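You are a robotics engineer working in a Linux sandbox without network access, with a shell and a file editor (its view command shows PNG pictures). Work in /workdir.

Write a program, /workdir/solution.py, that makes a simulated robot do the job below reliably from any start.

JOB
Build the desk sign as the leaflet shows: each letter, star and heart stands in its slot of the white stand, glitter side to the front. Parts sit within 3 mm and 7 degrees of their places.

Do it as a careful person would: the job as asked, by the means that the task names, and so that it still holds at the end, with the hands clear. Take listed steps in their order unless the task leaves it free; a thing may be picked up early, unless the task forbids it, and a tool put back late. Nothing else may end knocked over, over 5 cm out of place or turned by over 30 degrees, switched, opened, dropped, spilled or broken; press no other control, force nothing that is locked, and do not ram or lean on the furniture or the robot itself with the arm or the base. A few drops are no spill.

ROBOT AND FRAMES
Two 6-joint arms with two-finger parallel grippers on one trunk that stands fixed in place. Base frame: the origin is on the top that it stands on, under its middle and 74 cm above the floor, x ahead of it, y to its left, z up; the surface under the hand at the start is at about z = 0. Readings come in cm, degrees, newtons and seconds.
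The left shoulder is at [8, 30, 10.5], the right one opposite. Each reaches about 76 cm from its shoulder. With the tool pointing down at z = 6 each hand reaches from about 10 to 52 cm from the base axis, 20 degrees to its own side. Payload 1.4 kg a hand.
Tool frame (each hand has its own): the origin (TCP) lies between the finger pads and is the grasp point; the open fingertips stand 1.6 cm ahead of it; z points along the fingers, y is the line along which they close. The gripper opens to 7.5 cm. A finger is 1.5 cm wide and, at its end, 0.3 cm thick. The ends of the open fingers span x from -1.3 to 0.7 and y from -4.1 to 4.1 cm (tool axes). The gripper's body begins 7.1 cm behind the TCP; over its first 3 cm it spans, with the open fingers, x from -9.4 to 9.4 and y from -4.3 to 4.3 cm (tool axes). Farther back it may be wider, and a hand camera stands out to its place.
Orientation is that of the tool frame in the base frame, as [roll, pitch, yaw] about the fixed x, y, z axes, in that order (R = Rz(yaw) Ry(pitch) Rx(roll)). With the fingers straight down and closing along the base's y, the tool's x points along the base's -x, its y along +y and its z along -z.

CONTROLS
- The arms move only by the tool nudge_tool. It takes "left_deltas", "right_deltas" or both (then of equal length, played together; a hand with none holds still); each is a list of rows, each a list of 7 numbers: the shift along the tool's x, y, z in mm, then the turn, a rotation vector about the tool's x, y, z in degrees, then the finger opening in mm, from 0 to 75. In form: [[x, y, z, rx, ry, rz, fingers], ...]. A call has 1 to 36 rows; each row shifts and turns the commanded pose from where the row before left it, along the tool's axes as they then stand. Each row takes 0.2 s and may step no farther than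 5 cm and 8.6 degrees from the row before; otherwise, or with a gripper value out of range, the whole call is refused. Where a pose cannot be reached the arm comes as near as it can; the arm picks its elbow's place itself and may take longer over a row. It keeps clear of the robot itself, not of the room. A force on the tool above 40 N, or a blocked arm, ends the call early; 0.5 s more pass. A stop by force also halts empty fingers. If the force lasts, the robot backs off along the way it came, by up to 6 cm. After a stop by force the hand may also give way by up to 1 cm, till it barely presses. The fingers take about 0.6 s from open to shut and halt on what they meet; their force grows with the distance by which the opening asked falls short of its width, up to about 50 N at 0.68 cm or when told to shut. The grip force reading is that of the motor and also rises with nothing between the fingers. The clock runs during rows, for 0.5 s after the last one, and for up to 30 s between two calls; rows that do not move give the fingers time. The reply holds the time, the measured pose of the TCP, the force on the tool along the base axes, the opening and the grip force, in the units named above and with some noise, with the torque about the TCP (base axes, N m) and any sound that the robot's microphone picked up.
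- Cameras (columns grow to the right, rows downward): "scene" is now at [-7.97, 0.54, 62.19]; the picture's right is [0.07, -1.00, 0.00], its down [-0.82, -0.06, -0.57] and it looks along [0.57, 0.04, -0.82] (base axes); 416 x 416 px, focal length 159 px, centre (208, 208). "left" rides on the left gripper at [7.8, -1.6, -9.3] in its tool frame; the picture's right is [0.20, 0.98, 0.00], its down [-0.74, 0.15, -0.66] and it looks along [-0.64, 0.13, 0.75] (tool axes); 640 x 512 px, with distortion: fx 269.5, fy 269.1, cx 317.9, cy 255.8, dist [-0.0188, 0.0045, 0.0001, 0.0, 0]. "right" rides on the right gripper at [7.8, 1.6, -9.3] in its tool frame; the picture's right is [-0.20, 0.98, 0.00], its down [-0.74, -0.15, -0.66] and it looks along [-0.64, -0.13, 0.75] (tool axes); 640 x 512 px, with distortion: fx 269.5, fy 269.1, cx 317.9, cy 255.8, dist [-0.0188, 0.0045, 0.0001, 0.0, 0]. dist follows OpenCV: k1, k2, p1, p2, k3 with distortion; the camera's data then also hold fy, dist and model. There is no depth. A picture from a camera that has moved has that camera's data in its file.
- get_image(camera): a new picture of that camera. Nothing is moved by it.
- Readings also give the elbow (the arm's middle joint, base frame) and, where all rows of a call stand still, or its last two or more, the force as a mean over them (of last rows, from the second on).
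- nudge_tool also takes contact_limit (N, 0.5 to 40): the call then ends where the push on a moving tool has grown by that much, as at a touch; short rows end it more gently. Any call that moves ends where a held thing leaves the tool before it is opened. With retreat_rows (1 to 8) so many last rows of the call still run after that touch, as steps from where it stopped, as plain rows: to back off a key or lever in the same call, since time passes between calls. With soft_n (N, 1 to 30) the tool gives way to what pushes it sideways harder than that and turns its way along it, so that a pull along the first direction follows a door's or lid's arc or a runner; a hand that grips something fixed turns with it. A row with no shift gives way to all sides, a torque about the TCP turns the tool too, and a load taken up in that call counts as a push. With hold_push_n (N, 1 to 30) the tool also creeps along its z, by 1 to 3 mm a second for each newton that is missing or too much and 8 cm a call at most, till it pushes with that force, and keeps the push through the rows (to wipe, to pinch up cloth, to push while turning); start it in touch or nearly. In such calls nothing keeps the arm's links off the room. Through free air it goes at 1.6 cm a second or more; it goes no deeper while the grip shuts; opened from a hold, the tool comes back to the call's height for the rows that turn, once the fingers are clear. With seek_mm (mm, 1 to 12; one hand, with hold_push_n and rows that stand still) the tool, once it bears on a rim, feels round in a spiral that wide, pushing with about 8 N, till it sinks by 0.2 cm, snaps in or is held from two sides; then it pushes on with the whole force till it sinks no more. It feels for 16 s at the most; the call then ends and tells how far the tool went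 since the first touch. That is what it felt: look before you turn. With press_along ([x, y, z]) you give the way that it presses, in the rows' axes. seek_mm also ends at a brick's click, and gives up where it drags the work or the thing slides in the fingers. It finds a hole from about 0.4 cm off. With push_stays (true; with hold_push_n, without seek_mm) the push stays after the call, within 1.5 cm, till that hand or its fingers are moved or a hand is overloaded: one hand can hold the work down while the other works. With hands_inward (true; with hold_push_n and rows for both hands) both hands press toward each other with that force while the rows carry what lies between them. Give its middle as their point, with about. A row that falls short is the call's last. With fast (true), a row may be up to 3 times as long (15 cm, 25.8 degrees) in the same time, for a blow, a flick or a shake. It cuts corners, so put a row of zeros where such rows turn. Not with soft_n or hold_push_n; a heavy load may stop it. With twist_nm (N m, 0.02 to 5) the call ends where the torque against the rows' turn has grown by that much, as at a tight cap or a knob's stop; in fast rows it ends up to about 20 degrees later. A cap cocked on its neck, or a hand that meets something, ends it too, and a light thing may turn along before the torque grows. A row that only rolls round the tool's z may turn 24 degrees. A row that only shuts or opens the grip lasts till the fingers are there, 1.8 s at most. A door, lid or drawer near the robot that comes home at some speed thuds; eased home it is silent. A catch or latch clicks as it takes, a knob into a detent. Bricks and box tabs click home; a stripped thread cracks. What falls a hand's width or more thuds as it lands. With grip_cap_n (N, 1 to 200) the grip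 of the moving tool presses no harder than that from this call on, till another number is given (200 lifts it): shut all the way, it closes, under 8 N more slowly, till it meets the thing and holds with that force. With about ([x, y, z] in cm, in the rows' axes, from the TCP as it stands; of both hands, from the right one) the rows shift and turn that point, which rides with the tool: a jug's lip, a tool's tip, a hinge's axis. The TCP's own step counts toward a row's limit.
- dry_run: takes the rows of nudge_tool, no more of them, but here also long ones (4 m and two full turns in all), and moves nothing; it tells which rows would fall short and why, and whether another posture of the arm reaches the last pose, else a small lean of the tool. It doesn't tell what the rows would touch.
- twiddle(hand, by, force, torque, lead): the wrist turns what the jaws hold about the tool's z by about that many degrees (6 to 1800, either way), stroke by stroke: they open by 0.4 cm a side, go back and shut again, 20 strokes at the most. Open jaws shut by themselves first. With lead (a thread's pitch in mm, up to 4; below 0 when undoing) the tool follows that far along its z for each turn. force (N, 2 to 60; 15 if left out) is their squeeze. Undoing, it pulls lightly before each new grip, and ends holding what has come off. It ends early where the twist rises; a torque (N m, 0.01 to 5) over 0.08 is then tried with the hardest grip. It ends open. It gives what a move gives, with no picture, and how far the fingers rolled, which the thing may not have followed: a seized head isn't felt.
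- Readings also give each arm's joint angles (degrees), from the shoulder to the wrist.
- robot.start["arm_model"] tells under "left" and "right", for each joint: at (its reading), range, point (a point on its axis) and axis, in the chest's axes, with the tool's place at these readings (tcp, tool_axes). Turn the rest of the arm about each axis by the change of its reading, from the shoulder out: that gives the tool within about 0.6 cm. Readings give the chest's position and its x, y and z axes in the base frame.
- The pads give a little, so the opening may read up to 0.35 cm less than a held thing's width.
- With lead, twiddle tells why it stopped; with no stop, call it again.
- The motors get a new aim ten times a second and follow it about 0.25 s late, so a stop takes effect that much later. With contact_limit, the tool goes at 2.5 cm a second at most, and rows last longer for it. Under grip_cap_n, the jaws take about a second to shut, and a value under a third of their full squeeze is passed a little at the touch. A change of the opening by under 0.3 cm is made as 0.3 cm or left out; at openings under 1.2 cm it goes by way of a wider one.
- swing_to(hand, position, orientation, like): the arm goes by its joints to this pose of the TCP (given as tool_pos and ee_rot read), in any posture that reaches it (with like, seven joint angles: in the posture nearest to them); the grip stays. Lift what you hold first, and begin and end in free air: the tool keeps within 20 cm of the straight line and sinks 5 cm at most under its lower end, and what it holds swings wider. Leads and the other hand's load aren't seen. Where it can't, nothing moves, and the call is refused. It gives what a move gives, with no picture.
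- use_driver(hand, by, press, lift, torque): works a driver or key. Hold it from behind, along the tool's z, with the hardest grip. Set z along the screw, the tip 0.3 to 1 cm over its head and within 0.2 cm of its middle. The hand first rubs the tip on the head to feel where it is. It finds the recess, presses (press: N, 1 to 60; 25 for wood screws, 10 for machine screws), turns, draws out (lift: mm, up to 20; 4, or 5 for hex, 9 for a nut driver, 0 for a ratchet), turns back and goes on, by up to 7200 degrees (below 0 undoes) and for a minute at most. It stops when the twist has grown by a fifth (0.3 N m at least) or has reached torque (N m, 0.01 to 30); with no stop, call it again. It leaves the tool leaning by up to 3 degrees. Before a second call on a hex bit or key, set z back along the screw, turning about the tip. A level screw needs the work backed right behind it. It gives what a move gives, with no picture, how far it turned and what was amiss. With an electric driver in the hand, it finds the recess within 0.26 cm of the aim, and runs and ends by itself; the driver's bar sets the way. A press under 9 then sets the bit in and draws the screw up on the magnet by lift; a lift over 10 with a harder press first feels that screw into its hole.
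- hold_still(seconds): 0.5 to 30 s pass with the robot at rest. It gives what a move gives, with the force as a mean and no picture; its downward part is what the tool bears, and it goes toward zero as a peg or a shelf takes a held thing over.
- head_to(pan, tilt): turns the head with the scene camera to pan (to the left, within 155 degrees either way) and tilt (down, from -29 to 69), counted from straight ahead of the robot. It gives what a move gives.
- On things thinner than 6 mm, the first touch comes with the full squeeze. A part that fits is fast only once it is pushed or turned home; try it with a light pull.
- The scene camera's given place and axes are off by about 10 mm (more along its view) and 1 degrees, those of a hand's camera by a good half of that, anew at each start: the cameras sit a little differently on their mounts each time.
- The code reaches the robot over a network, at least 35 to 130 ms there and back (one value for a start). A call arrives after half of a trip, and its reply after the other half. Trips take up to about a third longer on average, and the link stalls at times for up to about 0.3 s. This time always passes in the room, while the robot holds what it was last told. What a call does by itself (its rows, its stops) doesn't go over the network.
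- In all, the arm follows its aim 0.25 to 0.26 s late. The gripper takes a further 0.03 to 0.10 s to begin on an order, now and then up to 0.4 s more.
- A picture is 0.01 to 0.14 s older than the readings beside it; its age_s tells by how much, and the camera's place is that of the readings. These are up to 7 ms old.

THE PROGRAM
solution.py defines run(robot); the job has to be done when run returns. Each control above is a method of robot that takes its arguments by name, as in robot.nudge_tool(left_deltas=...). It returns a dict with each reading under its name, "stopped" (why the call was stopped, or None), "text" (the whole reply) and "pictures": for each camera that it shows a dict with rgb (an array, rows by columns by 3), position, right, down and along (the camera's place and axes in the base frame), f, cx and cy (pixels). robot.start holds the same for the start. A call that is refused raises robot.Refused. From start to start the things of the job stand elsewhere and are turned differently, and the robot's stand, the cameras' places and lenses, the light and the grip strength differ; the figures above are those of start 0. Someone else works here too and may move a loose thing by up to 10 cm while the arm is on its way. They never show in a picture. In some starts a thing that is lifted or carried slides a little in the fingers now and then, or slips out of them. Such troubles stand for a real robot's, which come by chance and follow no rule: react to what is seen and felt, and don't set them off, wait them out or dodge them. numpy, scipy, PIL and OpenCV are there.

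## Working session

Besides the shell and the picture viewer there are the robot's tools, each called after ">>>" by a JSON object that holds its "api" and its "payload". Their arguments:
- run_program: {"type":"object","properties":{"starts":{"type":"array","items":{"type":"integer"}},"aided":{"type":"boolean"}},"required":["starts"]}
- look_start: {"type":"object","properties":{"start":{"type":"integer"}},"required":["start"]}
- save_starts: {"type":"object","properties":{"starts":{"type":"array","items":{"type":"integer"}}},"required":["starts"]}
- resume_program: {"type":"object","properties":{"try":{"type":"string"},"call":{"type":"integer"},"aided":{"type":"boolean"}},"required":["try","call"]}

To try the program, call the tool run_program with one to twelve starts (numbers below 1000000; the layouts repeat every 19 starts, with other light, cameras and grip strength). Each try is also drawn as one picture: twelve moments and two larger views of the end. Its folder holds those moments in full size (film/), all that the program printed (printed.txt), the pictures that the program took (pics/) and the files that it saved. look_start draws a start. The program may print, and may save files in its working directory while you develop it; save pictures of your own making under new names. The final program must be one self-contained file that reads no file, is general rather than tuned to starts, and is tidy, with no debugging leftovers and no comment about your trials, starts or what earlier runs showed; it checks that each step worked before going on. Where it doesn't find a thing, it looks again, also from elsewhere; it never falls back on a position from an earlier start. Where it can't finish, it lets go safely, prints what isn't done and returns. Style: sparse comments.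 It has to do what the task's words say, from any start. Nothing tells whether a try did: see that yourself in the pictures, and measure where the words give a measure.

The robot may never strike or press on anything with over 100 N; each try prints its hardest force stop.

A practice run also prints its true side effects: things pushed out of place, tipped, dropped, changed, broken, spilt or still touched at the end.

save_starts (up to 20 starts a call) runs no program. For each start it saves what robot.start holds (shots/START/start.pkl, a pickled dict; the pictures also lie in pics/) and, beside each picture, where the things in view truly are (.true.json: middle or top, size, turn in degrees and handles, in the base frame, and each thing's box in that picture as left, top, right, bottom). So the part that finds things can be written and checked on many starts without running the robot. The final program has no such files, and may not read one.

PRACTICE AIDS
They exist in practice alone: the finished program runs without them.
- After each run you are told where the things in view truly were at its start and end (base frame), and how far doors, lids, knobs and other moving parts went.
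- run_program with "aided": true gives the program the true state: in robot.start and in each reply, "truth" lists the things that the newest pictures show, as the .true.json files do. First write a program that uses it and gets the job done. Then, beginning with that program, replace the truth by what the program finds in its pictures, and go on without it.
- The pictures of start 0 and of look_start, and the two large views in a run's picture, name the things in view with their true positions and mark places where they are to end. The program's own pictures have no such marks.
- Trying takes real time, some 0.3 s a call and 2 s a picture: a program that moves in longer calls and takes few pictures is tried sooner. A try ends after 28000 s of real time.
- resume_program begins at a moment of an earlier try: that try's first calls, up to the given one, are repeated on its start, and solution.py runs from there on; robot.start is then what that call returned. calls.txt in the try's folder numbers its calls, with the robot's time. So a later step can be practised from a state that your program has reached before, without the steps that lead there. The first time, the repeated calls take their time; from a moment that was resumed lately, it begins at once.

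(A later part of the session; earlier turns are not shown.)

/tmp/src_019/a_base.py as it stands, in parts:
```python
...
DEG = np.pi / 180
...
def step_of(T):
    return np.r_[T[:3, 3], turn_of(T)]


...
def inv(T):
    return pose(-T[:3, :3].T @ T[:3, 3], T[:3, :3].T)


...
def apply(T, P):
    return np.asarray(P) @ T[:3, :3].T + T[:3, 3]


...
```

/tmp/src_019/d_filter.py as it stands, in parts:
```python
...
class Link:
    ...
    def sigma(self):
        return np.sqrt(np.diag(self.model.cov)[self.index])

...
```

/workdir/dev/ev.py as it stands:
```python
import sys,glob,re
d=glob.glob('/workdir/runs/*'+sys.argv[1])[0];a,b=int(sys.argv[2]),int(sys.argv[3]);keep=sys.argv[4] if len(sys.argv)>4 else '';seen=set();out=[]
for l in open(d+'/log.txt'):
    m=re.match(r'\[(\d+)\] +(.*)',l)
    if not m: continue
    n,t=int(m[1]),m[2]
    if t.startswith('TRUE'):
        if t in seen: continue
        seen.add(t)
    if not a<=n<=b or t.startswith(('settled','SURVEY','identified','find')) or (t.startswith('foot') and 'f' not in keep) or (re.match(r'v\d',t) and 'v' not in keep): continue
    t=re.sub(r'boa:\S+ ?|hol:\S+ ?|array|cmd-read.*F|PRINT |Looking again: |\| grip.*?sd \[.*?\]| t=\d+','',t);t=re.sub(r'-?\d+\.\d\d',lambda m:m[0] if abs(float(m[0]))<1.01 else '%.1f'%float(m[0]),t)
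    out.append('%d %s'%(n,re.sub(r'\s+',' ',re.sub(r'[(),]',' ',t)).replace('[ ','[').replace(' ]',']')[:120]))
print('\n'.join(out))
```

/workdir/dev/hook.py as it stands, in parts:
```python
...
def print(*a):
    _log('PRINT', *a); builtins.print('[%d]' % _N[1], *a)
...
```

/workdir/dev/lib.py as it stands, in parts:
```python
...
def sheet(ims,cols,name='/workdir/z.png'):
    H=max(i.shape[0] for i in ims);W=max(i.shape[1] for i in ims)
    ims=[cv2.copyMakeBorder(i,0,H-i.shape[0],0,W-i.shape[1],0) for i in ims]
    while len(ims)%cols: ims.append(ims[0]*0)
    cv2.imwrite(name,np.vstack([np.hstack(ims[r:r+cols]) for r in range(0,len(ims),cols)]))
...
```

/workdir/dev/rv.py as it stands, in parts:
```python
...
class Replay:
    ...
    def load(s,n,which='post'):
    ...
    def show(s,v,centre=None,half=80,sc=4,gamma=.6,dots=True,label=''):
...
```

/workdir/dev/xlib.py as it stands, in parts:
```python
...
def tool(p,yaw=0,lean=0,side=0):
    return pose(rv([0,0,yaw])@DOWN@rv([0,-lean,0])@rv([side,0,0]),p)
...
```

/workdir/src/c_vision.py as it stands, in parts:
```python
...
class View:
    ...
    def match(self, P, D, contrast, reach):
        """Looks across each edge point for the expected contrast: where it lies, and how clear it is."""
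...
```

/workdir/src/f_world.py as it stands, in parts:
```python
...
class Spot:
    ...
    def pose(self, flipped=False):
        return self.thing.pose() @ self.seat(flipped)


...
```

>>> {"api": "run_program", "payload": {"starts": [120,121,122,123,124,125,126,127]}}

```text
start 120: the program ran to its end; ended at 752 s after 379 calls; force stops 0; side effects: none; picture: runs/021_start120/film.png
truly, at the start (base frame, cm): sign stand middle [30.2, 8.8, 3.9], turned 44.0 degrees; standing star middle [24.0, -16.7, 4.1], turned -90.0 degrees; standing v letter middle [33.0, -20.3, 4.0], turned -90.0 degrees; standing o letter middle [24.0, -23.9, 4.2], turned -90.0 degrees; standing t letter middle [24.0, 35.1, 4.0], turned 90.0 degrees; standing e letter middle [33.0, 45.5, 4.0], turned -90.0 degrees; standing star middle [33.0, 38.7, 4.1], turned -90.0 degrees; standing u letter middle [33.0, 31.9, 4.1], turned 90.0 degrees; standing s letter middle [33.0, -13.5, 4.1], turned 90.0 degrees; standing heart middle [33.0, -27.1, 3.9], turned -90.0 degrees; letter holder middle [28.5, 38.7, 1.7], turned -90.0 degrees; letter holder middle [28.5, -20.3, 1.7], turned -90.0 degrees; work board middle [34.0, 9.2, 0.4], turned -90.0 degrees; sign leaflet middle [62.6, 11.1, 13.3], turned -91.0 degrees
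truly, at the end (base frame, cm): sign stand middle [30.2, 8.8, 3.9], turned 44.0 degrees; standing star middle [19.2, 1.5, 8.6], turned 44.0 degrees; standing v letter middle [23.0, 5.1, 8.5], turned 44.0 degrees; standing o letter middle [26.7, 8.7, 8.7], turned 44.0 degrees; standing t letter middle [30.4, 12.3, 8.5], turned 44.0 degrees; standing e letter middle [34.2, 16.0, 8.5], turned 44.0 degrees; standing star middle [37.9, 19.6, 8.6], turned 44.0 degrees; standing u letter middle [26.5, 1.4, 4.6], turned 44.0 degrees; standing s letter middle [30.2, 5.1, 4.6], turned 44.0 degrees; standing a letter middle [34.0, 8.6, 4.6], turned 44.0 degrees; standing heart middle [37.7, 12.3, 4.4], turned 44.0 degrees; letter holder middle [28.6, 38.7, 1.7], turned -90.0 degrees; letter holder middle [28.6, -20.3, 1.7], turned -90.0 degrees; work board middle [34.0, 9.2, 0.4], turned -90.0 degrees; sign leaflet middle [62.6, 11.1, 13.3], turned -91.0 degrees
[379] The sign is built.
[379] real 819 cpu 51 {'survey': 1, 'pick': 11, 'land': 38, 'inspect': 1, 'confirm': 2}

start 121: the program ran to its end; ended at 807 s after 411 calls; force stops 0; side effects: none; picture: runs/021_start121/film.png
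truly, at the start (base frame, cm): sign stand middle [28.6, 7.7, 3.9], turned 64.0 degrees; standing star middle [24.0, -16.7, 4.1], turned -90.0 degrees; standing v letter middle [33.0, -20.3, 4.0], turned -90.0 degrees; standing o letter middle [24.0, -23.9, 4.2], turned -90.0 degrees; standing t letter middle [24.0, 35.1, 4.0], turned 90.0 degrees; standing e letter middle [33.0, 45.5, 4.0], turned -90.0 degrees; standing star middle [33.0, 38.7, 4.1], turned -90.0 degrees; standing u letter middle [33.0, 31.9, 4.1], turned 90.0 degrees; standing s letter middle [33.0, -13.5, 4.1], turned 90.0 degrees; standing heart middle [33.0, -27.1, 3.9], turned -90.0 degrees; letter holder middle [28.5, 38.7, 1.7], turned -90.0 degrees; letter holder middle [28.5, -20.3, 1.7], turned -90.0 degrees; work board middle [34.0, 9.2, 0.4], turned -90.0 degrees; sign leaflet middle [62.5, 9.2, 13.3], turned -90.0 degrees
truly, at the end (base frame, cm): sign stand middle [28.6, 7.7, 3.9], turned 64.0 degrees; standing star middle [20.8, -3.0, 8.6], turned 64.0 degrees; standing v letter middle [23.1, 1.7, 8.5], turned 64.0 degrees; standing o letter middle [25.3, 6.4, 8.7], turned 64.0 degrees; standing t letter middle [27.6, 11.0, 8.5], turned 64.0 degrees; standing e letter middle [29.8, 15.8, 8.5], turned 64.0 degrees; standing star middle [32.1, 20.4, 8.6], turned 64.0 degrees; standing u letter middle [27.7, -0.5, 4.6], turned 64.0 degrees; standing s letter middle [29.9, 4.2, 4.6], turned 64.0 degrees; standing a letter middle [32.2, 8.8, 4.6], turned 64.0 degrees; standing heart middle [34.5, 13.5, 4.4], turned 64.0 degrees; letter holder middle [28.5, 38.7, 1.7], turned -90.0 degrees; letter holder middle [28.5, -20.3, 1.7], turned -90.0 degrees; work board middle [34.0,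 9.2, 0.4], turned -90.0 degrees; sign leaflet middle [62.5, 9.2, 13.3], turned -90.0 degrees
[411] The sign is built.
[411] real 855 cpu 62 {'survey': 1, 'pick': 11, 'land': 30, 'inspect': 5, 'confirm': 3}

start 122: the program ran to its end; ended at 2853 s after 1378 calls; force stops 0; side effects: none; picture: runs/021_start122/film.png
truly, at the start (base frame, cm): sign stand middle [27.0, -0.8, 3.9], turned -90.0 degrees; standing star middle [24.0, -26.7, 4.1], turned -90.0 degrees; standing v letter middle [33.0, -30.3, 4.0], turned -90.0 degrees; standing o letter middle [24.0, -33.9, 4.2], turned -90.0 degrees; standing t letter middle [24.0, 25.1, 4.0], turned 90.0 degrees; standing e letter middle [33.0, 35.5, 4.0], turned -90.0 degrees; standing star middle [33.0, 28.7, 4.1], turned -90.0 degrees; standing u letter middle [33.0, 21.9, 4.1], turned 90.0 degrees; standing s letter middle [33.0, -23.5, 4.1], turned 90.0 degrees; standing a letter middle [24.0, 32.3, 4.1], turned -90.0 degrees; standing heart middle [33.0, -37.1, 3.9], turned -90.0 degrees; letter holder middle [28.5, 28.7, 1.7], turned -90.0 degrees; letter holder middle [28.5, -30.3, 1.7], turned -90.0 degrees; work board middle [34.0, -0.8, 0.4], turned -90.0 degrees; sign leaflet middle [62.9, -2.1, 13.3], turned -90.0 degrees
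truly, at the end (base frame, cm): sign stand middle [27.0, -0.8, 3.9], turned -90.0 degrees; standing star middle [29.4, 12.2, 8.6], turned -90.0 degrees; standing v letter middle [29.4, 7.0, 8.5], turned -90.0 degrees; standing o letter middle [29.4, 1.8, 8.7], turned -90.0 degrees; standing t letter middle [29.4, -3.4, 8.5], turned -90.0 degrees; standing e letter middle [29.4, -8.6, 8.5], turned -89.0 degrees; standing star middle [29.4, -13.8, 8.6], turned -89.0 degrees; standing u letter middle [35.8, 15.1, 3.6], turned 1.0 degrees; standing s letter middle [24.3, 1.8, 4.6], turned -90.0 degrees; standing a letter middle [24.3, -3.4, 4.6], turned -90.0 degrees; standing heart middle [24.3, -8.6, 4.4], turned -90.0 degrees; letter holder middle [28.5, -30.3, 1.7], turned -90.0 degrees; letter holder middle [28.8, 28.7, 1.7], turned -90.0 degrees; work board middle [34.0, -0.8, 0.4], turned -90.0 degrees
[223] Looking again: the right hand was stopped: it fell short.
[234] Looking again: the right hand was stopped: it fell short.
[245] Looking again: the right hand was stopped: it fell short.
[256] Looking again: the right hand was stopped: it fell short.
[267] Looking again: the right hand was stopped: it fell short.
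[278] Looking again: the right hand was stopped: it fell short.
[289] Looking again: the right hand was stopped: it fell short.
[300] Looking again: the right hand was stopped: it fell short.
[311] Looking again: the right hand was stopped: it fell short.
[322] Looking again: the right hand was stopped: it fell short.
[333] Looking again: the right hand was stopped: it fell short.
[344] Looking again: the right hand was stopped: it fell short.
[355] Looking again: the right hand was stopped: it fell short.
[366] Looking again: the right hand was stopped: it fell short.
[377] Looking again: the right hand was stopped: it fell short.
[388] Looking again: the right hand was stopped: it fell short.
[399] Looking again: the right hand was stopped: it fell short.
[410] Looking again: the right hand was stopped: it fell short.
[421] Looking again: the right hand was stopped: it fell short.
[432] Looking again: the right hand was stopped: it fell short.
[443] Looking again: the right hand was stopped: it fell short.
[454] Looking again: the right hand was stopped: it fell short.
[465] Looking again: the right hand was stopped: it fell short.
[476] Looking again: the right hand was stopped: it fell short.
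[487] Looking again: the right hand was stopped: it fell short.
[498] Looking again: the right hand was stopped: it fell short.
[509] Looking again: the right hand was stopped: it fell short.
[520] Looking again: the right hand was stopped: it fell short.
[1378] Not done: U.
[1378] real 3442 cpu 231 {'survey': 29, 'pick': 10, 'land': 202, 'inspect': 43, 'confirm': 2}

start 123: the program ran to its end; ended at 883 s after 466 calls; force stops 0; side effects: none; picture: runs/021_start123/film.png
truly, at the start (base frame, cm): sign stand middle [33.8, 19.1, 3.9], turned 150.0 degrees; standing star middle [29.0, -6.7, 4.1], turned -90.0 degrees; standing v letter middle [38.0, -10.3, 4.0], turned -90.0 degrees; standing o letter middle [29.0, -13.9, 4.2], turned -90.0 degrees; standing t letter middle [29.0, 45.1, 4.0], turned 90.0 degrees; standing e letter middle [38.0, 55.5, 4.0], turned -90.0 degrees; standing star middle [38.0, 48.7, 4.1], turned -90.0 degrees; standing u letter middle [38.0, 41.9, 4.1], turned 90.0 degrees; standing s letter middle [38.0, -3.5, 4.1], turned 90.0 degrees; standing a letter middle [29.0, 52.3, 4.1], turned -90.0 degrees; standing heart middle [38.0, -17.1, 3.9], turned -90.0 degrees; letter holder middle [33.5, 48.7, 1.7], turned -90.0 degrees; letter holder middle [33.5, -10.3, 1.7], turned -90.0 degrees; work board middle [39.0, 19.2, 0.4], turned -90.0 degrees
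truly, at the end (base frame, cm): sign stand middle [33.8, 19.1, 3.9], turned 150.0 degrees; standing star middle [43.8, 10.5, 8.7], turned 150.0 degrees; standing v letter middle [39.3, 13.1, 8.5], turned 150.0 degrees; standing o letter middle [34.8, 15.6, 8.7], turned 150.0 degrees; standing t letter middle [30.3, 18.2, 8.5], turned 150.0 degrees; standing e letter middle [25.7, 20.8, 8.4], turned 150.0 degrees; standing star middle [21.2, 23.4, 8.5], turned 150.0 degrees; standing u letter middle [41.9, 17.6, 4.7], turned 150.0 degrees; standing s letter middle [37.4, 20.1, 4.7], turned 150.0 degrees; standing a letter middle [32.9, 22.7, 4.6], turned 150.0 degrees; standing heart middle [28.4, 25.3, 4.5], turned 151.0 degrees; work board middle [39.0, 19.2, 0.4], turned -90.0 degrees; letter holder middle [33.4, 48.7, 1.7], turned -90.0 degrees; letter holder middle [33.1, -10.3, 1.7], turned -91.0 degrees; sign leaflet middle [67.5, 19.2, 13.3], turned -90.0 degrees
[466] The sign is built.
[466] real 948 cpu 67 {'survey': 1, 'pick': 16, 'inspect': 3, 'land': 34, 'confirm': 2}

start 124: the program ran to its end; ended at 645 s after 337 calls; force stops 0; side effects: none; picture: runs/021_start124/film.png
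truly, at the start (base frame, cm): sign stand middle [25.6, -0.2, 3.9], turned -81.0 degrees; standing star middle [24.0, -26.7, 4.1], turned -90.0 degrees; standing v letter middle [33.0, -30.3, 4.0], turned -90.0 degrees; standing o letter middle [24.0, -33.9, 4.2], turned -90.0 degrees; standing t letter middle [24.0, 25.1, 4.0], turned 90.0 degrees; standing e letter middle [33.0, 35.5, 4.0], turned -90.0 degrees; standing star middle [33.0, 28.7, 4.1], turned -90.0 degrees; standing u letter middle [33.0, 21.9, 4.1], turned 90.0 degrees; standing s letter middle [33.0, -23.5, 4.1], turned 90.0 degrees; standing a letter middle [24.0, 32.3, 4.1], turned -90.0 degrees; standing heart middle [33.0, -37.1, 3.9], turned -90.0 degrees; letter holder middle [28.5, 28.7, 1.7], turned -90.0 degrees; letter holder middle [28.5, -30.3, 1.7], turned -90.0 degrees; work board middle [34.0, -0.8, 0.4], turned -90.0 degrees; sign leaflet middle [62.7, -1.6, 13.3], turned -91.0 degrees
truly, at the end (base frame, cm): sign stand middle [25.6, -0.2, 3.9], turned -81.0 degrees; standing star middle [26.0, 13.0, 8.6], turned -81.0 degrees; standing v letter middle [26.8, 7.9, 8.5], turned -82.0 degrees; standing o letter middle [27.6, 2.8, 8.7], turned -81.0 degrees; standing t letter middle [28.3, -2.4, 8.5], turned -81.0 degrees; standing e letter middle [29.1, -7.5, 8.5], turned -81.0 degrees; standing star middle [29.9, -12.7, 8.6], turned -81.0 degrees; standing u letter middle [21.7, 7.1, 4.6], turned -81.0 degrees; standing s letter middle [22.5, 2.0, 4.6], turned -82.0 degrees; standing a letter middle [23.3, -3.2, 4.6], turned -81.0 degrees; standing heart middle [24.1, -8.3, 4.4], turned -81.0 degrees; letter holder middle [28.5, 28.7, 1.7], turned -90.0 degrees; letter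 holder middle [28.9, -30.3, 1.7], turned -89.0 degrees; work board middle [34.0, -0.8, 0.4], turned -90.0 degrees
[337] The sign is built.
[337] real 719 cpu 47 {'survey': 1, 'pick': 10, 'land': 32, 'inspect': 2, 'confirm': 1}

start 125: the program ran to its end; ended at 754 s after 371 calls; force stops 0; side effects: none; picture: runs/021_start125/film.png
truly, at the start (base frame, cm): sign stand middle [35.6, 9.6, 3.9], turned 95.0 degrees; standing star middle [29.0, -16.7, 4.1], turned -90.0 degrees; standing v letter middle [38.0, -20.3, 4.0], turned -90.0 degrees; standing o letter middle [29.0, -23.9, 4.2], turned -90.0 degrees; standing t letter middle [29.0, 35.1, 4.0], turned 90.0 degrees; standing e letter middle [38.0, 45.5, 4.0], turned -90.0 degrees; standing star middle [38.0, 38.7, 4.1], turned -90.0 degrees; standing u letter middle [38.0, 31.9, 4.1], turned 90.0 degrees; standing s letter middle [38.0, -13.5, 4.1], turned 90.0 degrees; standing a letter middle [29.0, 42.3, 4.1], turned -90.0 degrees; standing heart middle [38.0, -27.1, 3.9], turned -90.0 degrees; letter holder middle [33.5, 38.7, 1.7], turned -90.0 degrees; letter holder middle [33.5, -20.3, 1.7], turned -90.0 degrees; work board middle [39.0, 9.2, 0.4], turned -90.0 degrees; sign leaflet middle [67.5, 9.3, 13.3], turned -90.0 degrees
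truly, at the end (base frame, cm): sign stand middle [35.6, 9.6, 3.9], turned 95.0 degrees; standing star middle [34.4, -3.6, 8.6], turned 95.0 degrees; standing v letter middle [34.0, 1.6, 8.5], turned 95.0 degrees; standing o letter middle [33.4, 6.8, 8.7], turned 95.0 degrees; standing t letter middle [33.0, 12.0, 8.5], turned 95.0 degrees; standing e letter middle [32.5, 17.1, 8.5], turned 95.0 degrees; standing star middle [32.0, 22.3, 8.6], turned 95.0 degrees; standing u letter middle [39.0, 2.1, 4.6], turned 95.0 degrees; standing s letter middle [38.6, 7.3, 4.6], turned 95.0 degrees; standing a letter middle [38.1, 12.5, 4.6], turned 96.0 degrees; standing heart middle [37.6, 17.6, 4.4], turned 96.0 degrees; letter holder middle [33.8, 38.7, 1.7], turned -90.0 degrees; letter holder middle [33.8, -20.3, 1.7], turned -90.0 degrees; work board middle [39.0, 9.2, 0.4], turned -90.0 degrees
[371] The sign is built.
[371] real 813 cpu 52 {'survey': 1, 'pick': 12, 'land': 34, 'confirm': 2}

start 126: the program ran to its end; ended at 891 s after 461 calls; force stops 0; side effects: none; picture: runs/021_start126/film.png
truly, at the start (base frame, cm): sign stand middle [32.0, 19.2, 3.9], turned -90.0 degrees; standing star middle [29.0, -6.7, 4.1], turned -90.0 degrees; standing v letter middle [38.0, -10.3, 4.0], turned -90.0 degrees; standing o letter middle [29.0, -13.9, 4.2], turned -90.0 degrees; standing t letter middle [29.0, 45.1, 4.0], turned 90.0 degrees; standing e letter middle [38.0, 55.5, 4.0], turned -90.0 degrees; standing star middle [38.0, 48.7, 4.1], turned -90.0 degrees; standing u letter middle [38.0, 41.9, 4.1], turned 90.0 degrees; standing s letter middle [38.0, -3.5, 4.1], turned 90.0 degrees; standing a letter middle [29.0, 52.3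, 4.1], turned -90.0 degrees; standing heart middle [38.0, -17.1, 3.9], turned -90.0 degrees; letter holder middle [33.5, 48.7, 1.7], turned -90.0 degrees; letter holder middle [33.5, -10.3, 1.7], turned -90.0 degrees; work board middle [39.0, 19.2, 0.4], turned -90.0 degrees
truly, at the end (base frame, cm): sign stand middle [32.0, 19.2, 3.9], turned -90.0 degrees; standing star middle [34.4, 32.2, 8.6], turned -90.0 degrees; standing v letter middle [34.4, 27.0, 8.5], turned -90.0 degrees; standing o letter middle [34.4, 21.8, 8.7], turned -90.0 degrees; standing t letter middle [34.4, 16.6, 8.5], turned -90.0 degrees; standing e letter middle [34.4, 11.4, 8.5], turned -90.0 degrees; standing star middle [34.4, 6.2, 8.6], turned -90.0 degrees; standing u letter middle [29.3, 27.0, 4.6], turned -90.0 degrees; standing s letter middle [29.3, 21.8, 4.6], turned -90.0 degrees; standing a letter middle [29.3, 16.6, 4.6], turned -90.0 degrees; standing heart middle [29.3, 11.4, 4.4], turned -90.0 degrees; work board middle [39.0, 19.2, 0.4], turned -90.0 degrees; letter holder middle [33.4, 48.7, 1.7], turned -90.0 degrees; letter holder middle [33.4, -10.3, 1.7], turned -90.0 degrees; sign leaflet middle [67.5, 19.2, 13.3], turned -90.0 degrees
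[461] The sign is built.
[461] real 1003 cpu 72 {'survey': 1, 'pick': 13, 'land': 34, 'inspect': 4, 'confirm': 2}

start 127: the program ran to its end; ended at 731 s after 379 calls; force stops 0; side effects: none; picture: runs/021_start127/film.png
truly, at the start (base frame, cm): sign stand middle [32.0, 19.2, 3.9], turned -90.0 degrees; standing star middle [29.0, -6.7, 4.1], turned -90.0 degrees; standing v letter middle [38.0, -10.3, 4.0], turned -90.0 degrees; standing o letter middle [29.0, -13.9, 4.2], turned -90.0 degrees; standing t letter middle [29.0, 45.1, 4.0], turned 90.0 degrees; standing e letter middle [38.0, 55.5, 4.0], turned -90.0 degrees; standing star middle [38.0, 48.7, 4.1], turned -90.0 degrees; standing u letter middle [38.0, 41.9, 4.1], turned 90.0 degrees; standing s letter middle [38.0, -3.5, 4.1], turned 90.0 degrees; standing a letter middle [29.0, 52.3, 4.1], turned -90.0 degrees; standing heart middle [38.0, -17.1, 3.9], turned -90.0 degrees; letter holder middle [33.5, 48.7, 1.7], turned -90.0 degrees; letter holder middle [33.5, -10.3, 1.7], turned -90.0 degrees; work board middle [39.0, 19.2, 0.4], turned -90.0 degrees
truly, at the end (base frame, cm): sign stand middle [32.0, 19.2, 3.9], turned -90.0 degrees; standing star middle [34.4, 32.2, 8.6], turned -90.0 degrees; standing v letter middle [34.4, 27.0, 8.5], turned -90.0 degrees; standing o letter middle [34.4, 21.8, 8.7], turned -90.0 degrees; standing t letter middle [34.4, 16.6, 8.5], turned -90.0 degrees; standing e letter middle [34.4, 11.4, 8.5], turned -90.0 degrees; standing star middle [34.4, 6.2, 8.6], turned -90.0 degrees; standing u letter middle [29.3, 27.0, 4.6], turned -90.0 degrees; standing s letter middle [29.3, 21.8, 4.6], turned -90.0 degrees; standing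 a letter middle [29.3, 16.6, 4.6], turned -90.0 degrees; standing heart middle [29.3, 11.4, 4.4], turned -90.0 degrees; work board middle [39.0, 19.2, 0.4], turned -90.0 degrees; letter holder middle [33.5, 48.7, 1.7], turned -90.0 degrees; letter holder middle [33.5, -10.3, 1.7], turned -90.0 degrees; sign leaflet middle [67.9, 15.0, 13.3], turned -90.0 degrees
[379] The sign is built.
[379] real 788 cpu 57 {'survey': 1, 'pick': 13, 'land': 28, 'inspect': 1, 'confirm': 2}
```

```bash
cd /workdir; ls runs | tail -9; python dev/ev.py 021_start122 190 250 f; grep '!!' runs/021_start122/log.txt | head -4 | cut -c1-420
```

```text
020_start0
021_start120
021_start121
021_start122
021_start123
021_start124
021_start125
021_start126
021_start127
191 seated [0.17 0.2 -0.31 0.16 0.07 0.67]
191 PICK U left 0 15 from 12
200 closed 1.1 [-0.93 -1.6 0.28 0.33 -0.07 -0.48]
203 PLACE U 6 0
208 INSPECT True
212 refit False [0. 0. 0. 0. 0. 0.]
214 refit False [0. 0. 0. 0. 0. 0.]
216 refit False [0. 0. 0. 0. 0. 0.]
221 refit True [0.58 -0.01 -0.02 0.01 -0.04 0.05]
223 !! it fell short [-0.06 0.01 -0.01 -0.03 0.02 0.04] []
223 the right hand was stopped: it fell short.
227 INSPECT True
232 refit True [0.05 -0. 0.05 0.03 0.02 0.04]
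234 !! it fell short [-0.08 0.07 -0.08 0.07 -0.04 -0.09] []
234 the right hand was stopped: it fell short.
238 INSPECT True
243 refit True [-0.36 -0.01 -1.4 0.03 0.92 0.02]
245 !! it fell short [-0.04 -0.11 -0.02 -0. 0.1 0.13] []
245 the right hand was stopped: it fell short.
249 INSPECT True
[92]     !! None [ 0.02 -1.37 -2.05  2.64  0.05  0.21] []
[223]     !! it fell short [-0.06  0.01 -0.01 -0.03  0.02  0.04] []
[234]     !! it fell short [-0.08  0.07 -0.08  0.07 -0.04 -0.09] []
[245]     !! it fell short [-0.04 -0.11 -0.02 -0.    0.1   0.13] []
```

```bash
cd /workdir; sed -n '219,226p' runs/021_start122/calls.txt | cut -c1-400; python dev/ev.py 021_start122 200 224 fv; python dev/ev.py 021_start122 520 600 f | head -60
```

```text
219 414.1 s get_image
220 419.0 s nudge_tool
221 419.1 s get_image
222 421.0 s nudge_tool
223 421.8 s swing_to
224 426.0 s nudge_tool
225 427.4 s nudge_tool
226 430.0 s nudge_tool
200 closed 1.1 [-0.93 -1.6 0.28 0.33 -0.07 -0.48]
201 v070 left sta:6/0.35 U:18/0.50 
203 v071 left sta:5/0.37 U:17/0.53 
203 PLACE U 6 0
206 v072 left sta:72/0.88 !U:21/0.37 
208 v073 left sta:48/0.71 !red:68/0.38 !U:24/0.39 !O:12/0.38 
208 INSPECT True
210 v074 left sta:74/0.91 !U:23/0.36 
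212 v075 right sta:73/0.97 U:25/0.81 
212 refit False [0. 0. 0. 0. 0. 0.]
214 v076 right sta:45/0.95 U:15/0.94 
214 v076 right sta:44/0.96 U:7/0.79 
214 refit False [0. 0. 0. 0. 0. 0.]
216 v077 right sta:75/0.97 U:25/0.88 
216 v077 right sta:75/0.96 U:19/0.63 
216 refit False [0. 0. 0. 0. 0. 0.]
219 v078 left sta:84/0.93 !U:31/0.13 
221 v079 right sta:11/1.00 U:45/0.96 
221 v079 right sta:12/1.00 U:44/1.00 
221 refit True [0.58 -0.01 -0.02 0.01 -0.04 0.05]
223 !! it fell short [-0.06 0.01 -0.01 -0.03 0.02 0.04] []
223 the right hand was stopped: it fell short.
520 !! it fell short [-0.05 0.07 -0.08 0.07 -0.05 -0.01] []
520 the right hand was stopped: it fell short.
524 SET DOWN
528 PICK S right 1 15 from 15
536 closed 1.1 [1.4 0.51 -0.5 -0.21 0.34 -0.1]
539 PLACE S 7 0
545 foot [-1.2 0.84 18.7 0.35 0.26 0.14] [-0.4 0.0 1.4] w 1.1
547 foot [0.94 -0.12 17.4 -0.22 0. -0.11] [0.2 1.0 2.5] w 1.1
548 foot [1.1 0.44 16.5 0.13 -0.31 0.06] [0.2 1.1 0.7] w 1.1
549 foot [0.84 -0.31 16.2 -0.14 -0.1 -0.17] [0.2 1.6 1.9] w 1.1
550 foot [-0.33 0.51 16.2 -0.02 0.08 -0.01] [-0.7 1.6 1.0] w 1.1
551 foot [-0.59 0.21 16.1 0.27 0.59 0.03] [0.5 1.1 8.8] w 1.1
552 foot [0.81 -0.8 16.7 0.08 0.3 -0.03] [-1.8 -2.9 -0.7] w 1.1
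552 INSPECT True
556 refit True [2.5 0.18 -3.2 0.13 0.26 0.]
560 PLACE S 7 0
565 foot [-0.04 -0.29 15.4 -0.2 -0.24 -0.08] [0.4 1.3 1.3] w 1.1
567 foot [0.97 0.94 14.1 0.15 -0.32 -0.1] [1.8 2.3 0.7] w 1.1
568 foot [-0.25 0.77 17.3 0.02 0.07 0.22] [1.0 2.2 0.4] w 1.1
569 foot [0.39 -0.06 18.8 -0.15 -0.12 0.23] [0.5 2.1 0.6] w 1.1
570 foot [-0.99 0.73 12.8 0.24 0.5 0.15] [0.7 2.9 7.2] w 1.1
571 foot [1.2 -0.13 14.9 -0.04 0.09 0.2] [-2.1 -2.2 -1.8] w 1.1
572 foot [-0.51 -0.05 19.8 0.14 0.24 -0.27] [0.3 1.0 1.4] w 1.1
574 foot [1.2 -0.51 15.8 0.06 0. -0.21] [0.3 0.7 0.0] w 1.1
575 foot [0.53 0.63 12.8 0.36 0.42 -0.28] [1.3 1.7 6.4] w 1.1
576 foot [1.8 -0.13 16.0 0.08 0.13 -0.31] [-1.5 -2.1 -1.2] w 1.1
577 foot [0.38 -0.46 17.7 0.11 0.33 -0.25] [0.4 1.5 0.8] w 1.1
579 foot [-0.21 0.05 18.7 0.36 0.3 0.1] [0.2 0.7 1.2] w 1.1
580 foot [-0.39 -0.01 19.7 0.29 0.31 -0.03] [0.2 0.5 1.0] w 1.1
581 foot [0.2 -0.44 18.7 0.23 0.11 0.05] [-0.8 0.4 0.4] w 1.1
582 foot [-0.15 0.32 12.6 0.42 0.32 0.] [0.6 2.4 8.8] w 1.1
583 foot [1.4 -0.55 13.6 0.15 0.02 0.07] [-2.7 -1.5 -2.2] w 1.1
584 foot [0.52 -1.3 17.6 -0.24 0.03 -0.15] [0.0 -0.3 1.4] w 1.1
586 foot [0.45 -0.98 16.6 -0. 0.01 0.18] [-0.7 1.1 0.9] w 1.1
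587 foot [-0.22 -0.03 12.6 0.2 0.22 0.13] [-0.4 1.4 6.5] w 1.1
588 foot [1.3 -1.0 14.6 0.01 -0.07 0.06] [-2.6 -1.4 0.6] w 1.1
589 foot [-0.46 -1.3 17.5 0.11 0.05 -0.11] [-0.1 1.2 0.9] w 1.1
591 foot [-0.83 0.42 18.5 -0.01 0.01 0.23] [-0.6 -0.2 1.9] w 1.1
592 foot [-1.5 -0.72 16.9 -0.01 -0.04 -0.32] [-0.9 0.8 0.9] w 1.1
593 foot [-0.83 0.15 16.8 0.22 -0.15 -0.12] [0.3 0.5 0.6] w 1.1
594 foot [-0.71 -0.05 15.4 -0.05 -0.06 -0.06] [0.6 1.2 1.0] w 1.1
595 foot [-1.2 0. 12.8 0.24 0.36 -0.13] [0.1 2.4 7.2] w 1.1
596 foot [1.2 -1.0 14.3 -0.13 -0.06 -0.04] [-3.1 -2.3 -0.8] w 1.1
596 INSPECT True
600 refit True [0.22 0.16 -0.29 0.12 0.34 -0.01]
```

```bash
cd /workdir; python dev/ev.py 021_start122 524 1400 | grep -v -E 'INSPECT' | awk '{printf "%s; ", $0} END {print ""}' | cut -c1-3500; grep -E '^\[(5[3-7][0-9])\]' runs/021_start122/log.txt | grep -E ' v[0-9]' | cut -c1-200
```

```text
524 SET DOWN; 528 PICK S right 1 15 from 15; 536 closed 1.1 [1.4 0.51 -0.5 -0.21 0.34 -0.1]; 539 PLACE S 7 0; 556 refit True [2.5 0.18 -3.2 0.13 0.26 0.]; 560 PLACE S 7 0; 600 refit True [0.22 0.16 -0.29 0.12 0.34 -0.01]; 604 PLACE S 7 0; 653 refit True [0.27 0.15 -0.29 0.1 0.49 -0.03]; 657 PLACE S 7 0; 728 refit True [0.25 0.13 -0.27 0.07 0.89 0.01]; 732 PLACE S 7 0; 798 refit True [0.28 0.14 -0.29 0.06 0.67 -0.16]; 802 PLACE S 7 0; 872 refit True [0.38 0.22 -0.31 -0.06 0.65 -0.01]; 876 PLACE S 7 0; 936 !! None [0.2 -0.96 -1.9 2.5 0.46 0.18] []; 941 refit True [0.25 0.15 -0.57 -0.11 1.9 -0.12]; 945 PLACE S 7 0; 1012 refit True [0.19 0.1 -0.22 0.01 1.1 -0.02]; 1016 PLACE S 7 0; 1087 refit True [0.11 0.06 -0.24 -0.09 0.5 -0.12]; 1091 PLACE S 7 0; 1175 refit False [0. 0. 0. 0. 0. 0.]; 1177 refit False [0. 0. 0. 0. -0. -0.]; 1179 refit False [0. 0. 0. 0. 0. 0.]; 1184 refit False [0. 0. 0. 0. 0. 0.];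 1186 refit False [0. 0. 0. -0. -0. 0.]; 1188 refit False [0. 0. 0. 0. -0. 0.]; 1189 PLACE S 7 0; 1256 seated [-0.07 0.22 -0. -0.02 -0.06 -0.23]; 1256 PICK A left 0 15 from 13; 1266 closed 1.1 [0.19 0.16 -0.21 0.01 -0.15 -0.53]; 1272 !! None [-0.3 -2.0 2.8 -1.3 0.37 0.39] []; 1273 refit True [4.5 -0.06 -0.13 -0.18 -21.3 -0.03]; 1274 !! None [-0.4 -1.9 2.7 -1.1 0.24 0.1] []; 1277 PLACE A 10 0; 1288 !! None [-0.26 -1.9 -2.8 3.8 -0.44 -0.16] []; 1293 refit True [-3.1 0.08 1.3 0.24 20. 0.15]; 1297 PLACE A 8 0; 1308 !! None [0.14 -1.2 -2.1 2.9 0.12 0.15] []; 1313 refit False [0. 0. 0. -0. -0. -0.]; 1315 refit False [0. 0. 0. 0. -0. 0.]; 1317 refit True [1.0 0.04 -3.1 0.03 -1.3 -0.03]; 1321 PLACE A 8 0; 1337 seated [0.01 0.43 -0.24 0.09 -0.03 1.0]; 1337 PICK heart right 1 15 from 17; 1346 closed 1.1 [-0.73 -1.4 -0.12 0.22 0.09 -0.53]; 1355 refit True [-0.55 0.13 0.18 0.11 -0.65 0.01]; 1359 PLACE heart 9 0; 1373 seated [-0. 0.12 -0.18 0.01 -0.13 0.3]; 1373 AUDIT; 1373 CONFIRM O; 1375 CONFIRM heart; 1377 audited [-0.4 -1.3 0.1] [-0.4 0.1 0.2] [-0.2 -0.6 0.] [-0.1 0.8 -0.1] [-0.5 0.5 -0.2] [-1.2 0.3 -0.7] [0.4 0.1 -1.] [-0.; 1378 Not done: U.; 1378 real 3442 cpu 231 {'survey': 29 'pick': 10 'land': 202 'inspect': 43 'confirm': 2}; 
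[530]   v189 right sta:5/0.39 hol:138/0.94 boa:17/1.00 
[532]   v190 right sta:4/0.42 hol:128/0.92 boa:15/1.00 !blu:23/0.29 
[535]   v191 right sta:8/0.32 hol:79/0.91 boa:11/1.00 !blu:17/0.05 
[537]   v192 right sta:8/0.34 hol:81/0.90 boa:13/1.00 S:18/0.56 !blu:19/0.20 | grip d [ 0.14  0.18 -0.    0.04] sd [0.45 0.27 0.53] 
[539]   v193 right sta:6/0.24 hol:107/0.86 boa:13/1.00 S:17/0.73 !blu:24/0.08 | grip d [ 0.02  0.    0.04 -0.  ] sd [0.57 0.35 0.68] 
[542]   v194 right sta:83/0.93 hol:19/0.90 boa:24/1.00 S:18/0.51 | grip d [ 0.01 -0.    0.01  0.  ] sd [0.59 0.37 0.7 ] 
[544]   v195 right sta:64/0.86 boa:17/1.00 S:16/0.55 | grip d [ 0. -0.  0. -0.] sd [0.61 0.38 0.71] 
[546]   v196 right sta:54/0.89 boa:6/0.85 S:15/0.80 | grip d [-0. -0.  0.  0.] sd [0.62 0.39 0.73] 
[554]   v197 right sta:81/0.92 hol:8/0.89 boa:23/1.00 S:21/0.43 | grip d [-0. -0. -0.  0.] sd [0.86 0.49 1.08] 
[556]   v198 left sta:130/0.94 hol:121/1.00 boa:26/1.00 S:19/0.50 | grip d [-0.07 -0.14 -0.24 -0.12] sd [0.69 0.45 0.94] 
[556]   v198 left sta:128/0.94 hol:121/1.00 boa:25/1.00 S:14/1.00 | grip d [-0.83  0.18  1.05 -1.42] sd [0.96 0.78 1.34] 
[558]   v199 left sta:143/0.97 hol:19/1.00 hol:135/0.99 boa:21/1.00 S:30/0.93 | grip d [-0.18  0.22  0.04 -0.38] sd [0.73 0.69 0.97] 
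[559]   v200 right sta:79/0.90 hol:9/0.79 boa:23/1.00 S:18/0.78 | grip d [-0.03  0.   -0.02 -0.  ] sd [0.72 0.68 0.97] 
[562]   v201 right sta:76/0.88 hol:19/0.95 boa:24/1.00 S:19/0.87 | grip d [ 0.04  0.    0.05 -0.  ] sd [0.73 0.69 0.98] 
[564]   v202 right sta:65/0.91 boa:18/1.00 S:16/0.84 | grip d [ 0.01  0.01  0.03 -0.01] sd [0.75 0.69 0.99] 
[566]   v203 right sta:56/0.91 boa:8/1.00 S:13/0.81 | grip d [-0.    0.    0.01 -0.01] sd [0.76 0.7  1.  ] 
[573]   v204 right sta:58/0.91 boa:9/1.00 S:14/0.82 | grip d [-0.    0.    0.01  0.  ] sd [1.   0.77 1.29] 
[578]   v205 right sta:57/0.90 boa:9/1.00 S:14/0.82 | grip d [-0.01  0.    0.    0.01] sd [1.2  0.83 1.53] 
```

```bash
cd /workdir/dev; python rv.py /workdir/runs/021_start122 U 72 73 75 76 77 79
```

```text
(no output)
```

View /workdir/z.png

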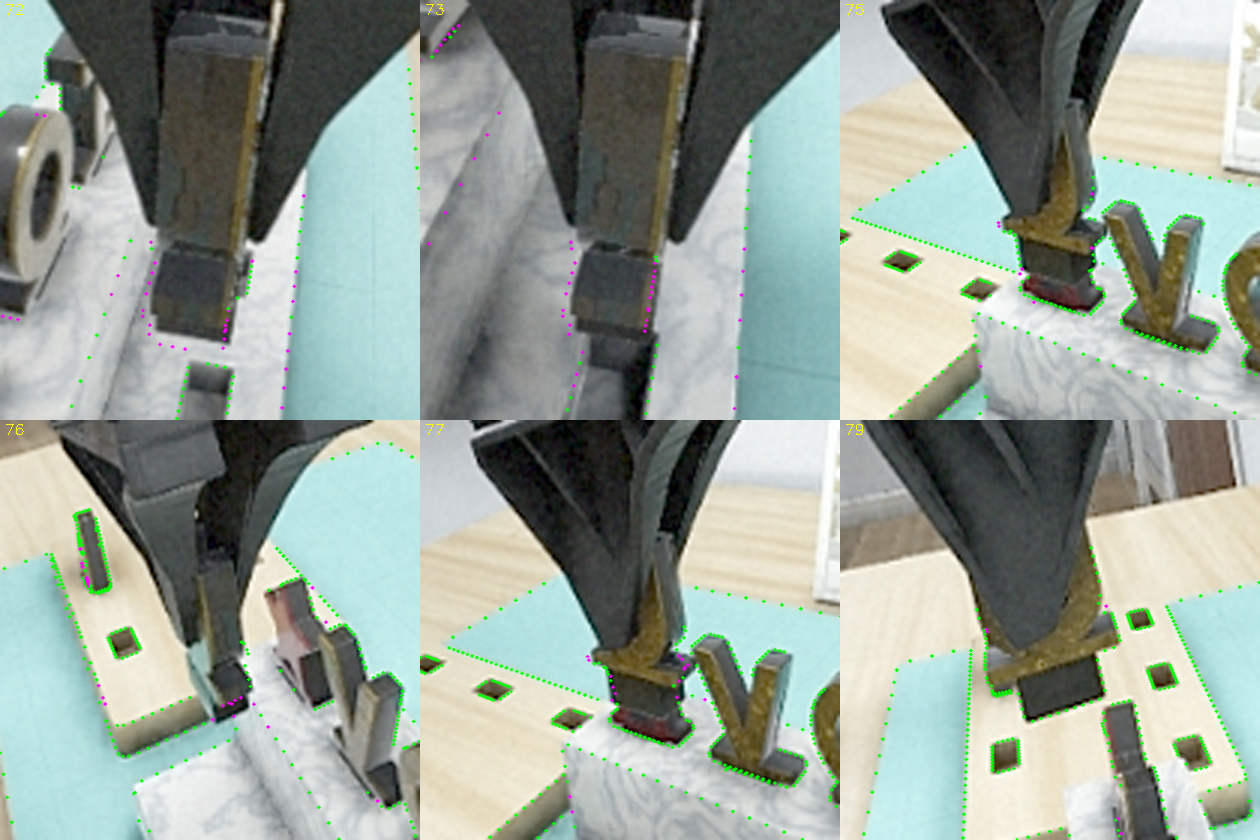

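```bash
cd /workdir; python - <<'EOF'
import re,numpy as np
L=[]
for l in open('runs/021_start122/log.txt'):
    m=re.match(r'\[(\d+)\] +foot \[(.*?)\] cmd-read \[(.*?)\] F \[(.*?)\]',l)
    if m and 539<int(m[1])<1260: L.append([int(m[1]),*map(float,m[2].split()),*map(float,m[3].split()),*map(float,m[4].split(','))])
L=np.array(L);np.set_printoptions(linewidth=200,suppress=True,precision=1)
i=np.where((L[:,12]>4.5)|(L[:,3]<11))[0]
print(len(i))
for k in i: print(int(L[k,0]),L[k-1,1:3],L[k,1:4],end=' | ' if k%2 else '\n')
EOF
```

```text
88
551 [-0.3  0.5] [-0.6  0.2 16.1] | 570 [ 0.4 -0.1] [-1.   0.7 12.8] | 575 [ 1.2 -0.5] [ 0.5  0.6 12.8] | 582 [ 0.2 -0.4] [-0.1  0.3 12.6] | 587 [ 0.5 -1. ] [-0.2 -0.  12.6] | 595 [-0.7 -0.1] [-1.2  0.  12.8]
612 [-0.  -0.2] [-0.1 -0.1 12.2]
619 [0.3 0.2] [-0.1  0.7 12.5]
624 [ 0.8 -0.4] [ 0.4  0.6 12.2]
630 [-0.7  0.1] [-0.8  0.3 12.1] | 635 [ 1.8 -0.2] [ 1.   0.5 12. ] | 641 [-0.9 -0.2] [-1.2  0.1 12.4]
648 [ 0.6 -1.1] [ 0.8 -1.  12.6]
666 [-0.4  0.6] [-1.5  1.3 11.8] | 673 [ 0.8 -0.8] [-0.1  0.6 12. ] | 679 [ 0.5 -1.6] [-0.5 -0.6 11.8]
687 [ 2.4 -0.6] [ 1.8 -0.6 12.1] | 695 [-0.8 -1.1] [-1.  -0.7 11.7]
702 [1.  0.7] [ 0.8  1.4 11.8]
709 [-1.7 -0.3] [-1.7 -0.1 11.6]
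716 [0.9 0.2] [ 1.5 -0.4 11.8]
723 [-0.4  0.7] [ 0.3  0.3 11.6]
740 [0.3 0.3] [ 0.2  0.5 11.5]
745 [-1.  -0.1] [-1.6  0.5 11.6]
752 [ 1.2 -0.9] [ 0.1  0.1 11.8]
757 [-0.6 -1.7] [-1.3  0.1 11.4]
765 [ 2.5 -0.7] [ 2.4 -0.7 11.8] | 771 [2.  0.1] [ 1.7  0.3 11.8]
778 [ 0.5 -1. ] [ 0.1 -0.8 11.7]
783 [-0.6  1.1] [-1.   1.3 11.4]
788 [1.4 1.1] [ 1.   1.8 11.5]
793 [-1.8 -0.4] [-2.4  0.  11.7]
812 [0.3 0.4] [-0.6  0.9 11.6]
823 [-0.8 -0.6] [-1.  -0.4 11.5] | 828 [ 0.8 -1.2] [ 0.4 -0.9 11.5] | 834 [-1.4  0.6] [-2.7  1.1 11.4]
842 [1.4 1. ] [ 1.7  1.3 11.7] | 847 [ 3.  -0.1] [ 1.6  0.8 11.3] | 855 [-1.7 -1.6] [-1.9 -0.5 11.4]
861 [ 3.  -0.9] [ 2.4 -0.8 11.6] | 867 [0.1 1.2] [-0.8  1.9 11.5]
884 [-0.1  0.3] [-1.   1.1 11.4]
889 [ 0.7 -0.6] [ 1.3 -1.  11.3]
895 [-0.8 -0.1] [-0.7 -0.2 11.2] | 900 [1.1 0.8] [ 0.3  1.1 11. ] | 905 [2.3 0. ] [ 1.4  0.4 11.2] | 910 [-2. -0.] [-3.7  0.9 11.2] | 916 [-0.2 -1.2] [ 0.2 -1.3 11.4]
922 [-1.7 -0.7] [-2.3 -0.6 11.2] | 930 [ 3.  -0.6] [ 2.5  0.  12.9]
936 [-1.4  2.1] [-0.6  2.1 12.6] | 961 [ 1.2 -0.9] [ 1.1  0.3 11.6]
966 [-0.9 -1.5] [-1.  -1.1 11.7]
972 [ 0.1 -0.7] [ 0.  -0.5 11.5] | 977 [-2.4 -0.4] [-3.2 -0.1 11.7] | 983 [1.1 0.5] [ 0.8  0.6 11.5]
989 [ 2.9 -0.9] [ 2.8 -0.6 11.6] | 996 [ 1.3 -2. ] [ 0.7 -1.7 11.8] | 1001 [-1.4  0.1] [-1.8  0.4 11.5] | 1007 [2.9 1.3] [ 2.   1.7 11.6]
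1024 [0.1 0.2] [-0.7  0.8 11.2]
1031 [ 0.6 -0.2] [ 0.4 -0.  11.5]
1038 [-0.9 -0.5] [-1.6  0.  11.3]
1049 [ 0.2 -2.1] [-1.4 -0.4 11.4] | 1057 [ 2.4 -1.5] [ 1.  -0.4 11.3]
1062 [1.7 1. ] [ 0.8  1.9 11.3]
1069 [-2.8  0.8] [-3.   0.9 11.3]
1076 [ 1.4 -2.5] [ 1.1 -2.1 11.8]
1082 [-0.7  2. ] [-1.1  2.5 11.3] | 1102 [ 1.2 -0.3] [ 0.6 -0.  11.1]
1108 [-0.4 -0.1] [-0.6  0.1 10.9] | 1116 [-0.5 -0.5] [-0.6 -0.6 10.9]
1123 [-1.6 -0.3] [-1.1 -0.  10.8]
1130 [ 3.3 -0.2] [ 3.1  0.  11. ]
1138 [1.9 0.7] [ 1.9  1.  10.9] | 1146 [0.  1.2] [ 1.2  0.8 10.9]
1154 [ 2.4 -2.4] [ 3.5 -2.2 10.9] | 1162 [-0.3  1.7] [ 0.2  1.5 10.8]
1170 [-0.4 -0.1] [-2.5  0.6 10.9] | 1199 [ 1.  -0.1] [ 1.6  0.1 12.4] | 1206 [ 0. -0.] [ 1.2 -0.4 12.5] | 1214 [-1.2  0.5] [-0.5 -0.  12.6]
1222 [-0.7  0.1] [-1.   0.3 12.9] | 1230 [-2.1  0.3] [-1.5 -0.  12.6]
1238 [-0.4 -1.7] [-0.6 -1.8 12.8] | 1246 [1.9 1.2] [ 1.6  1.5 12.6]
1251 [0.1 2.3] [0.2 2.9 3.6]
1252 [0.2 2.9] [-0.1  2.8  0.9] | 
```

```bash
cd /workdir/dev; cat > an6.py <<'EOF'
from rv import *
r=Replay(glob.glob('/workdir/runs/*'+sys.argv[1])[0]);w=r.w
sd=lambda v:np.r_[v[:3]*10,v[3:]/DEG].round(1)
c0=[h.camera.T.copy() for h in w.hands]
for h in w.hands: print(h.name,'cal',sd(step_of(inv(h.mount)@h.camera.T)),'sd',sd(h.camera.sigma()))
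for n in map(int,sys.argv[2:]):
    r.load(n)
    print(n,*[f"| cam {sd(step_of(c@inv(h.camera.T)) if 0 else step_of(inv(c)@h.camera.T))} tip {(apply(c@inv(h.camera.T),(0,0,3))-(0,0,3)).round(2)*10} tool {sd(step_of(h.tool.T))}" for h,c in zip(w.hands,c0)])
EOF
python an6.py 021_start122 10 30 50 70 79 100 140 188 200 260
```

```text
left cal [ 8.9 -1.6 12.  -0.2 -0.3  0.4] sd [0.6 0.3 0.2 0.1 0.2 0.1]
right cal [-3.1 -2.6  5.6 -0.8  0.4  0.3] sd [0.6 0.3 0.2 0.1 0.2 0.1]
10 | cam [-0. -0. -0. -0.  0. -0.] tip [0. 0. 0.] tool [ 0.   0.1 -0.1  0.  -0.  -0. ] | cam [-0.2 -0.   0.  -0.   0.  -0. ] tip [ 0.   0.1 -0. ] tool [-0.  -1.4 -0.2 -0.1 -0.1  0.1]
30 | cam [ 0.1  0.1  0.   0.  -0.  -0. ] tip [ 0.  0. -0.] tool [-1.8 -0.1 -0.3  0.2  0.1 -0. ] | cam [-0.3  0.   0.   0.   0.  -0.1] tip [-0.   0.2 -0. ] tool [ 0.1 -1.5 -0.1 -0.1  0.1  0.1]
50 | cam [-0.1  0.1 -0.   0.  -0.  -0. ] tip [-0.   0.1  0. ] tool [-1.7 -0.4 -0.5  0.3  0.3 -0. ] | cam [-0.2  0.   0.   0.   0.  -0.1] tip [-0.   0.2 -0. ] tool [ 0.1 -1.5  0.4 -0.1  0.1  0.1]
70 | cam [-0.2  0.1 -0.   0.   0.  -0.1] tip [-0.   0.2  0. ] tool [-1.3 -0.6  0.3  0.2  0.3 -0. ] | cam [-0.4  0.   0.   0.   0.1 -0.1] tip [-0.   0.3 -0. ] tool [ 0.2 -1.7  0.6 -0.1  0.1  0.1]
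79 | cam [-0.2  0.1 -0.   0.   0.  -0.1] tip [-0.   0.2  0. ] tool [-1.1 -0.6  0.2  0.2  0.3 -0. ] | cam [-0.4  0.1  0.1  0.   0.  -0.1] tip [-0.   0.3 -0. ] tool [ 0.1 -1.7  0.8 -0.1  0.2  0.1]
100 | cam [-0.2  0.1 -0.   0.1  0.  -0.1] tip [-0.   0.2  0. ] tool [-1.1 -0.6  0.4  0.2  0.3 -0. ] | cam [-0.4  0.1  0.1  0.   0.  -0.1] tip [-0.   0.3 -0. ] tool [-0.3 -1.8  0.6 -0.1  0.2  0.1]
140 | cam [-0.2  0.1 -0.   0.1  0.  -0.1] tip [-0.   0.2  0. ] tool [-1.1 -0.7  0.3  0.2  0.3 -0. ] | cam [-0.4  0.1  0.1  0.   0.  -0.1] tip [-0.   0.3 -0. ] tool [-0.4 -1.9  0.6 -0.   0.1  0.1]
188 | cam [-0.2  0.1 -0.   0.   0.  -0.1] tip [-0.   0.2  0. ] tool [-1.1 -0.7  0.4  0.2  0.3 -0. ] | cam [-0.4  0.1  0.1  0.   0.  -0.1] tip [-0.   0.3 -0. ] tool [-0.5 -2.   0.7 -0.   0.1  0.1]
200 | cam [-0.2  0.1 -0.1  0.   0.  -0.1] tip [-0.   0.2  0. ] tool [-1.9 -0.7 -1.6  0.2  0.3 -0. ] | cam [-0.2  0.1  0.   0.   0.  -0.1] tip [-0.   0.2 -0. ] tool [-0.2 -1.3  0.7 -0.   0.2  0.1]
260 | cam [-0.2  0.1 -0.1  0.   0.  -0.1] tip [-0.   0.2  0.1] tool [-2.8 -0.6 -3.5  0.2  0.3 -0. ] | cam [-0.2  0.1  0.   0.  -0.  -0.1] tip [-0.   0.2 -0. ] tool [-0.5 -1.3  0.4  0.   0.2  0.1]
```

```bash
cd /workdir/dev; cat > an7.py <<'EOF'
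from rv import *
r=Replay(glob.glob('/workdir/runs/*'+sys.argv[1])[0]);ims=[]
for n in map(int,sys.argv[3:]):
    v=r.load(n);ims.append(r.show(v,apply(r.w.parts[sys.argv[2]].pose(),(0,0,0)),half=45,sc=5,label=str(n),gamma=.5))
sheet(ims,3)
EOF
python an7.py 021_start122 S 193 195 196 203 198 199
```

```text
(no output)
```

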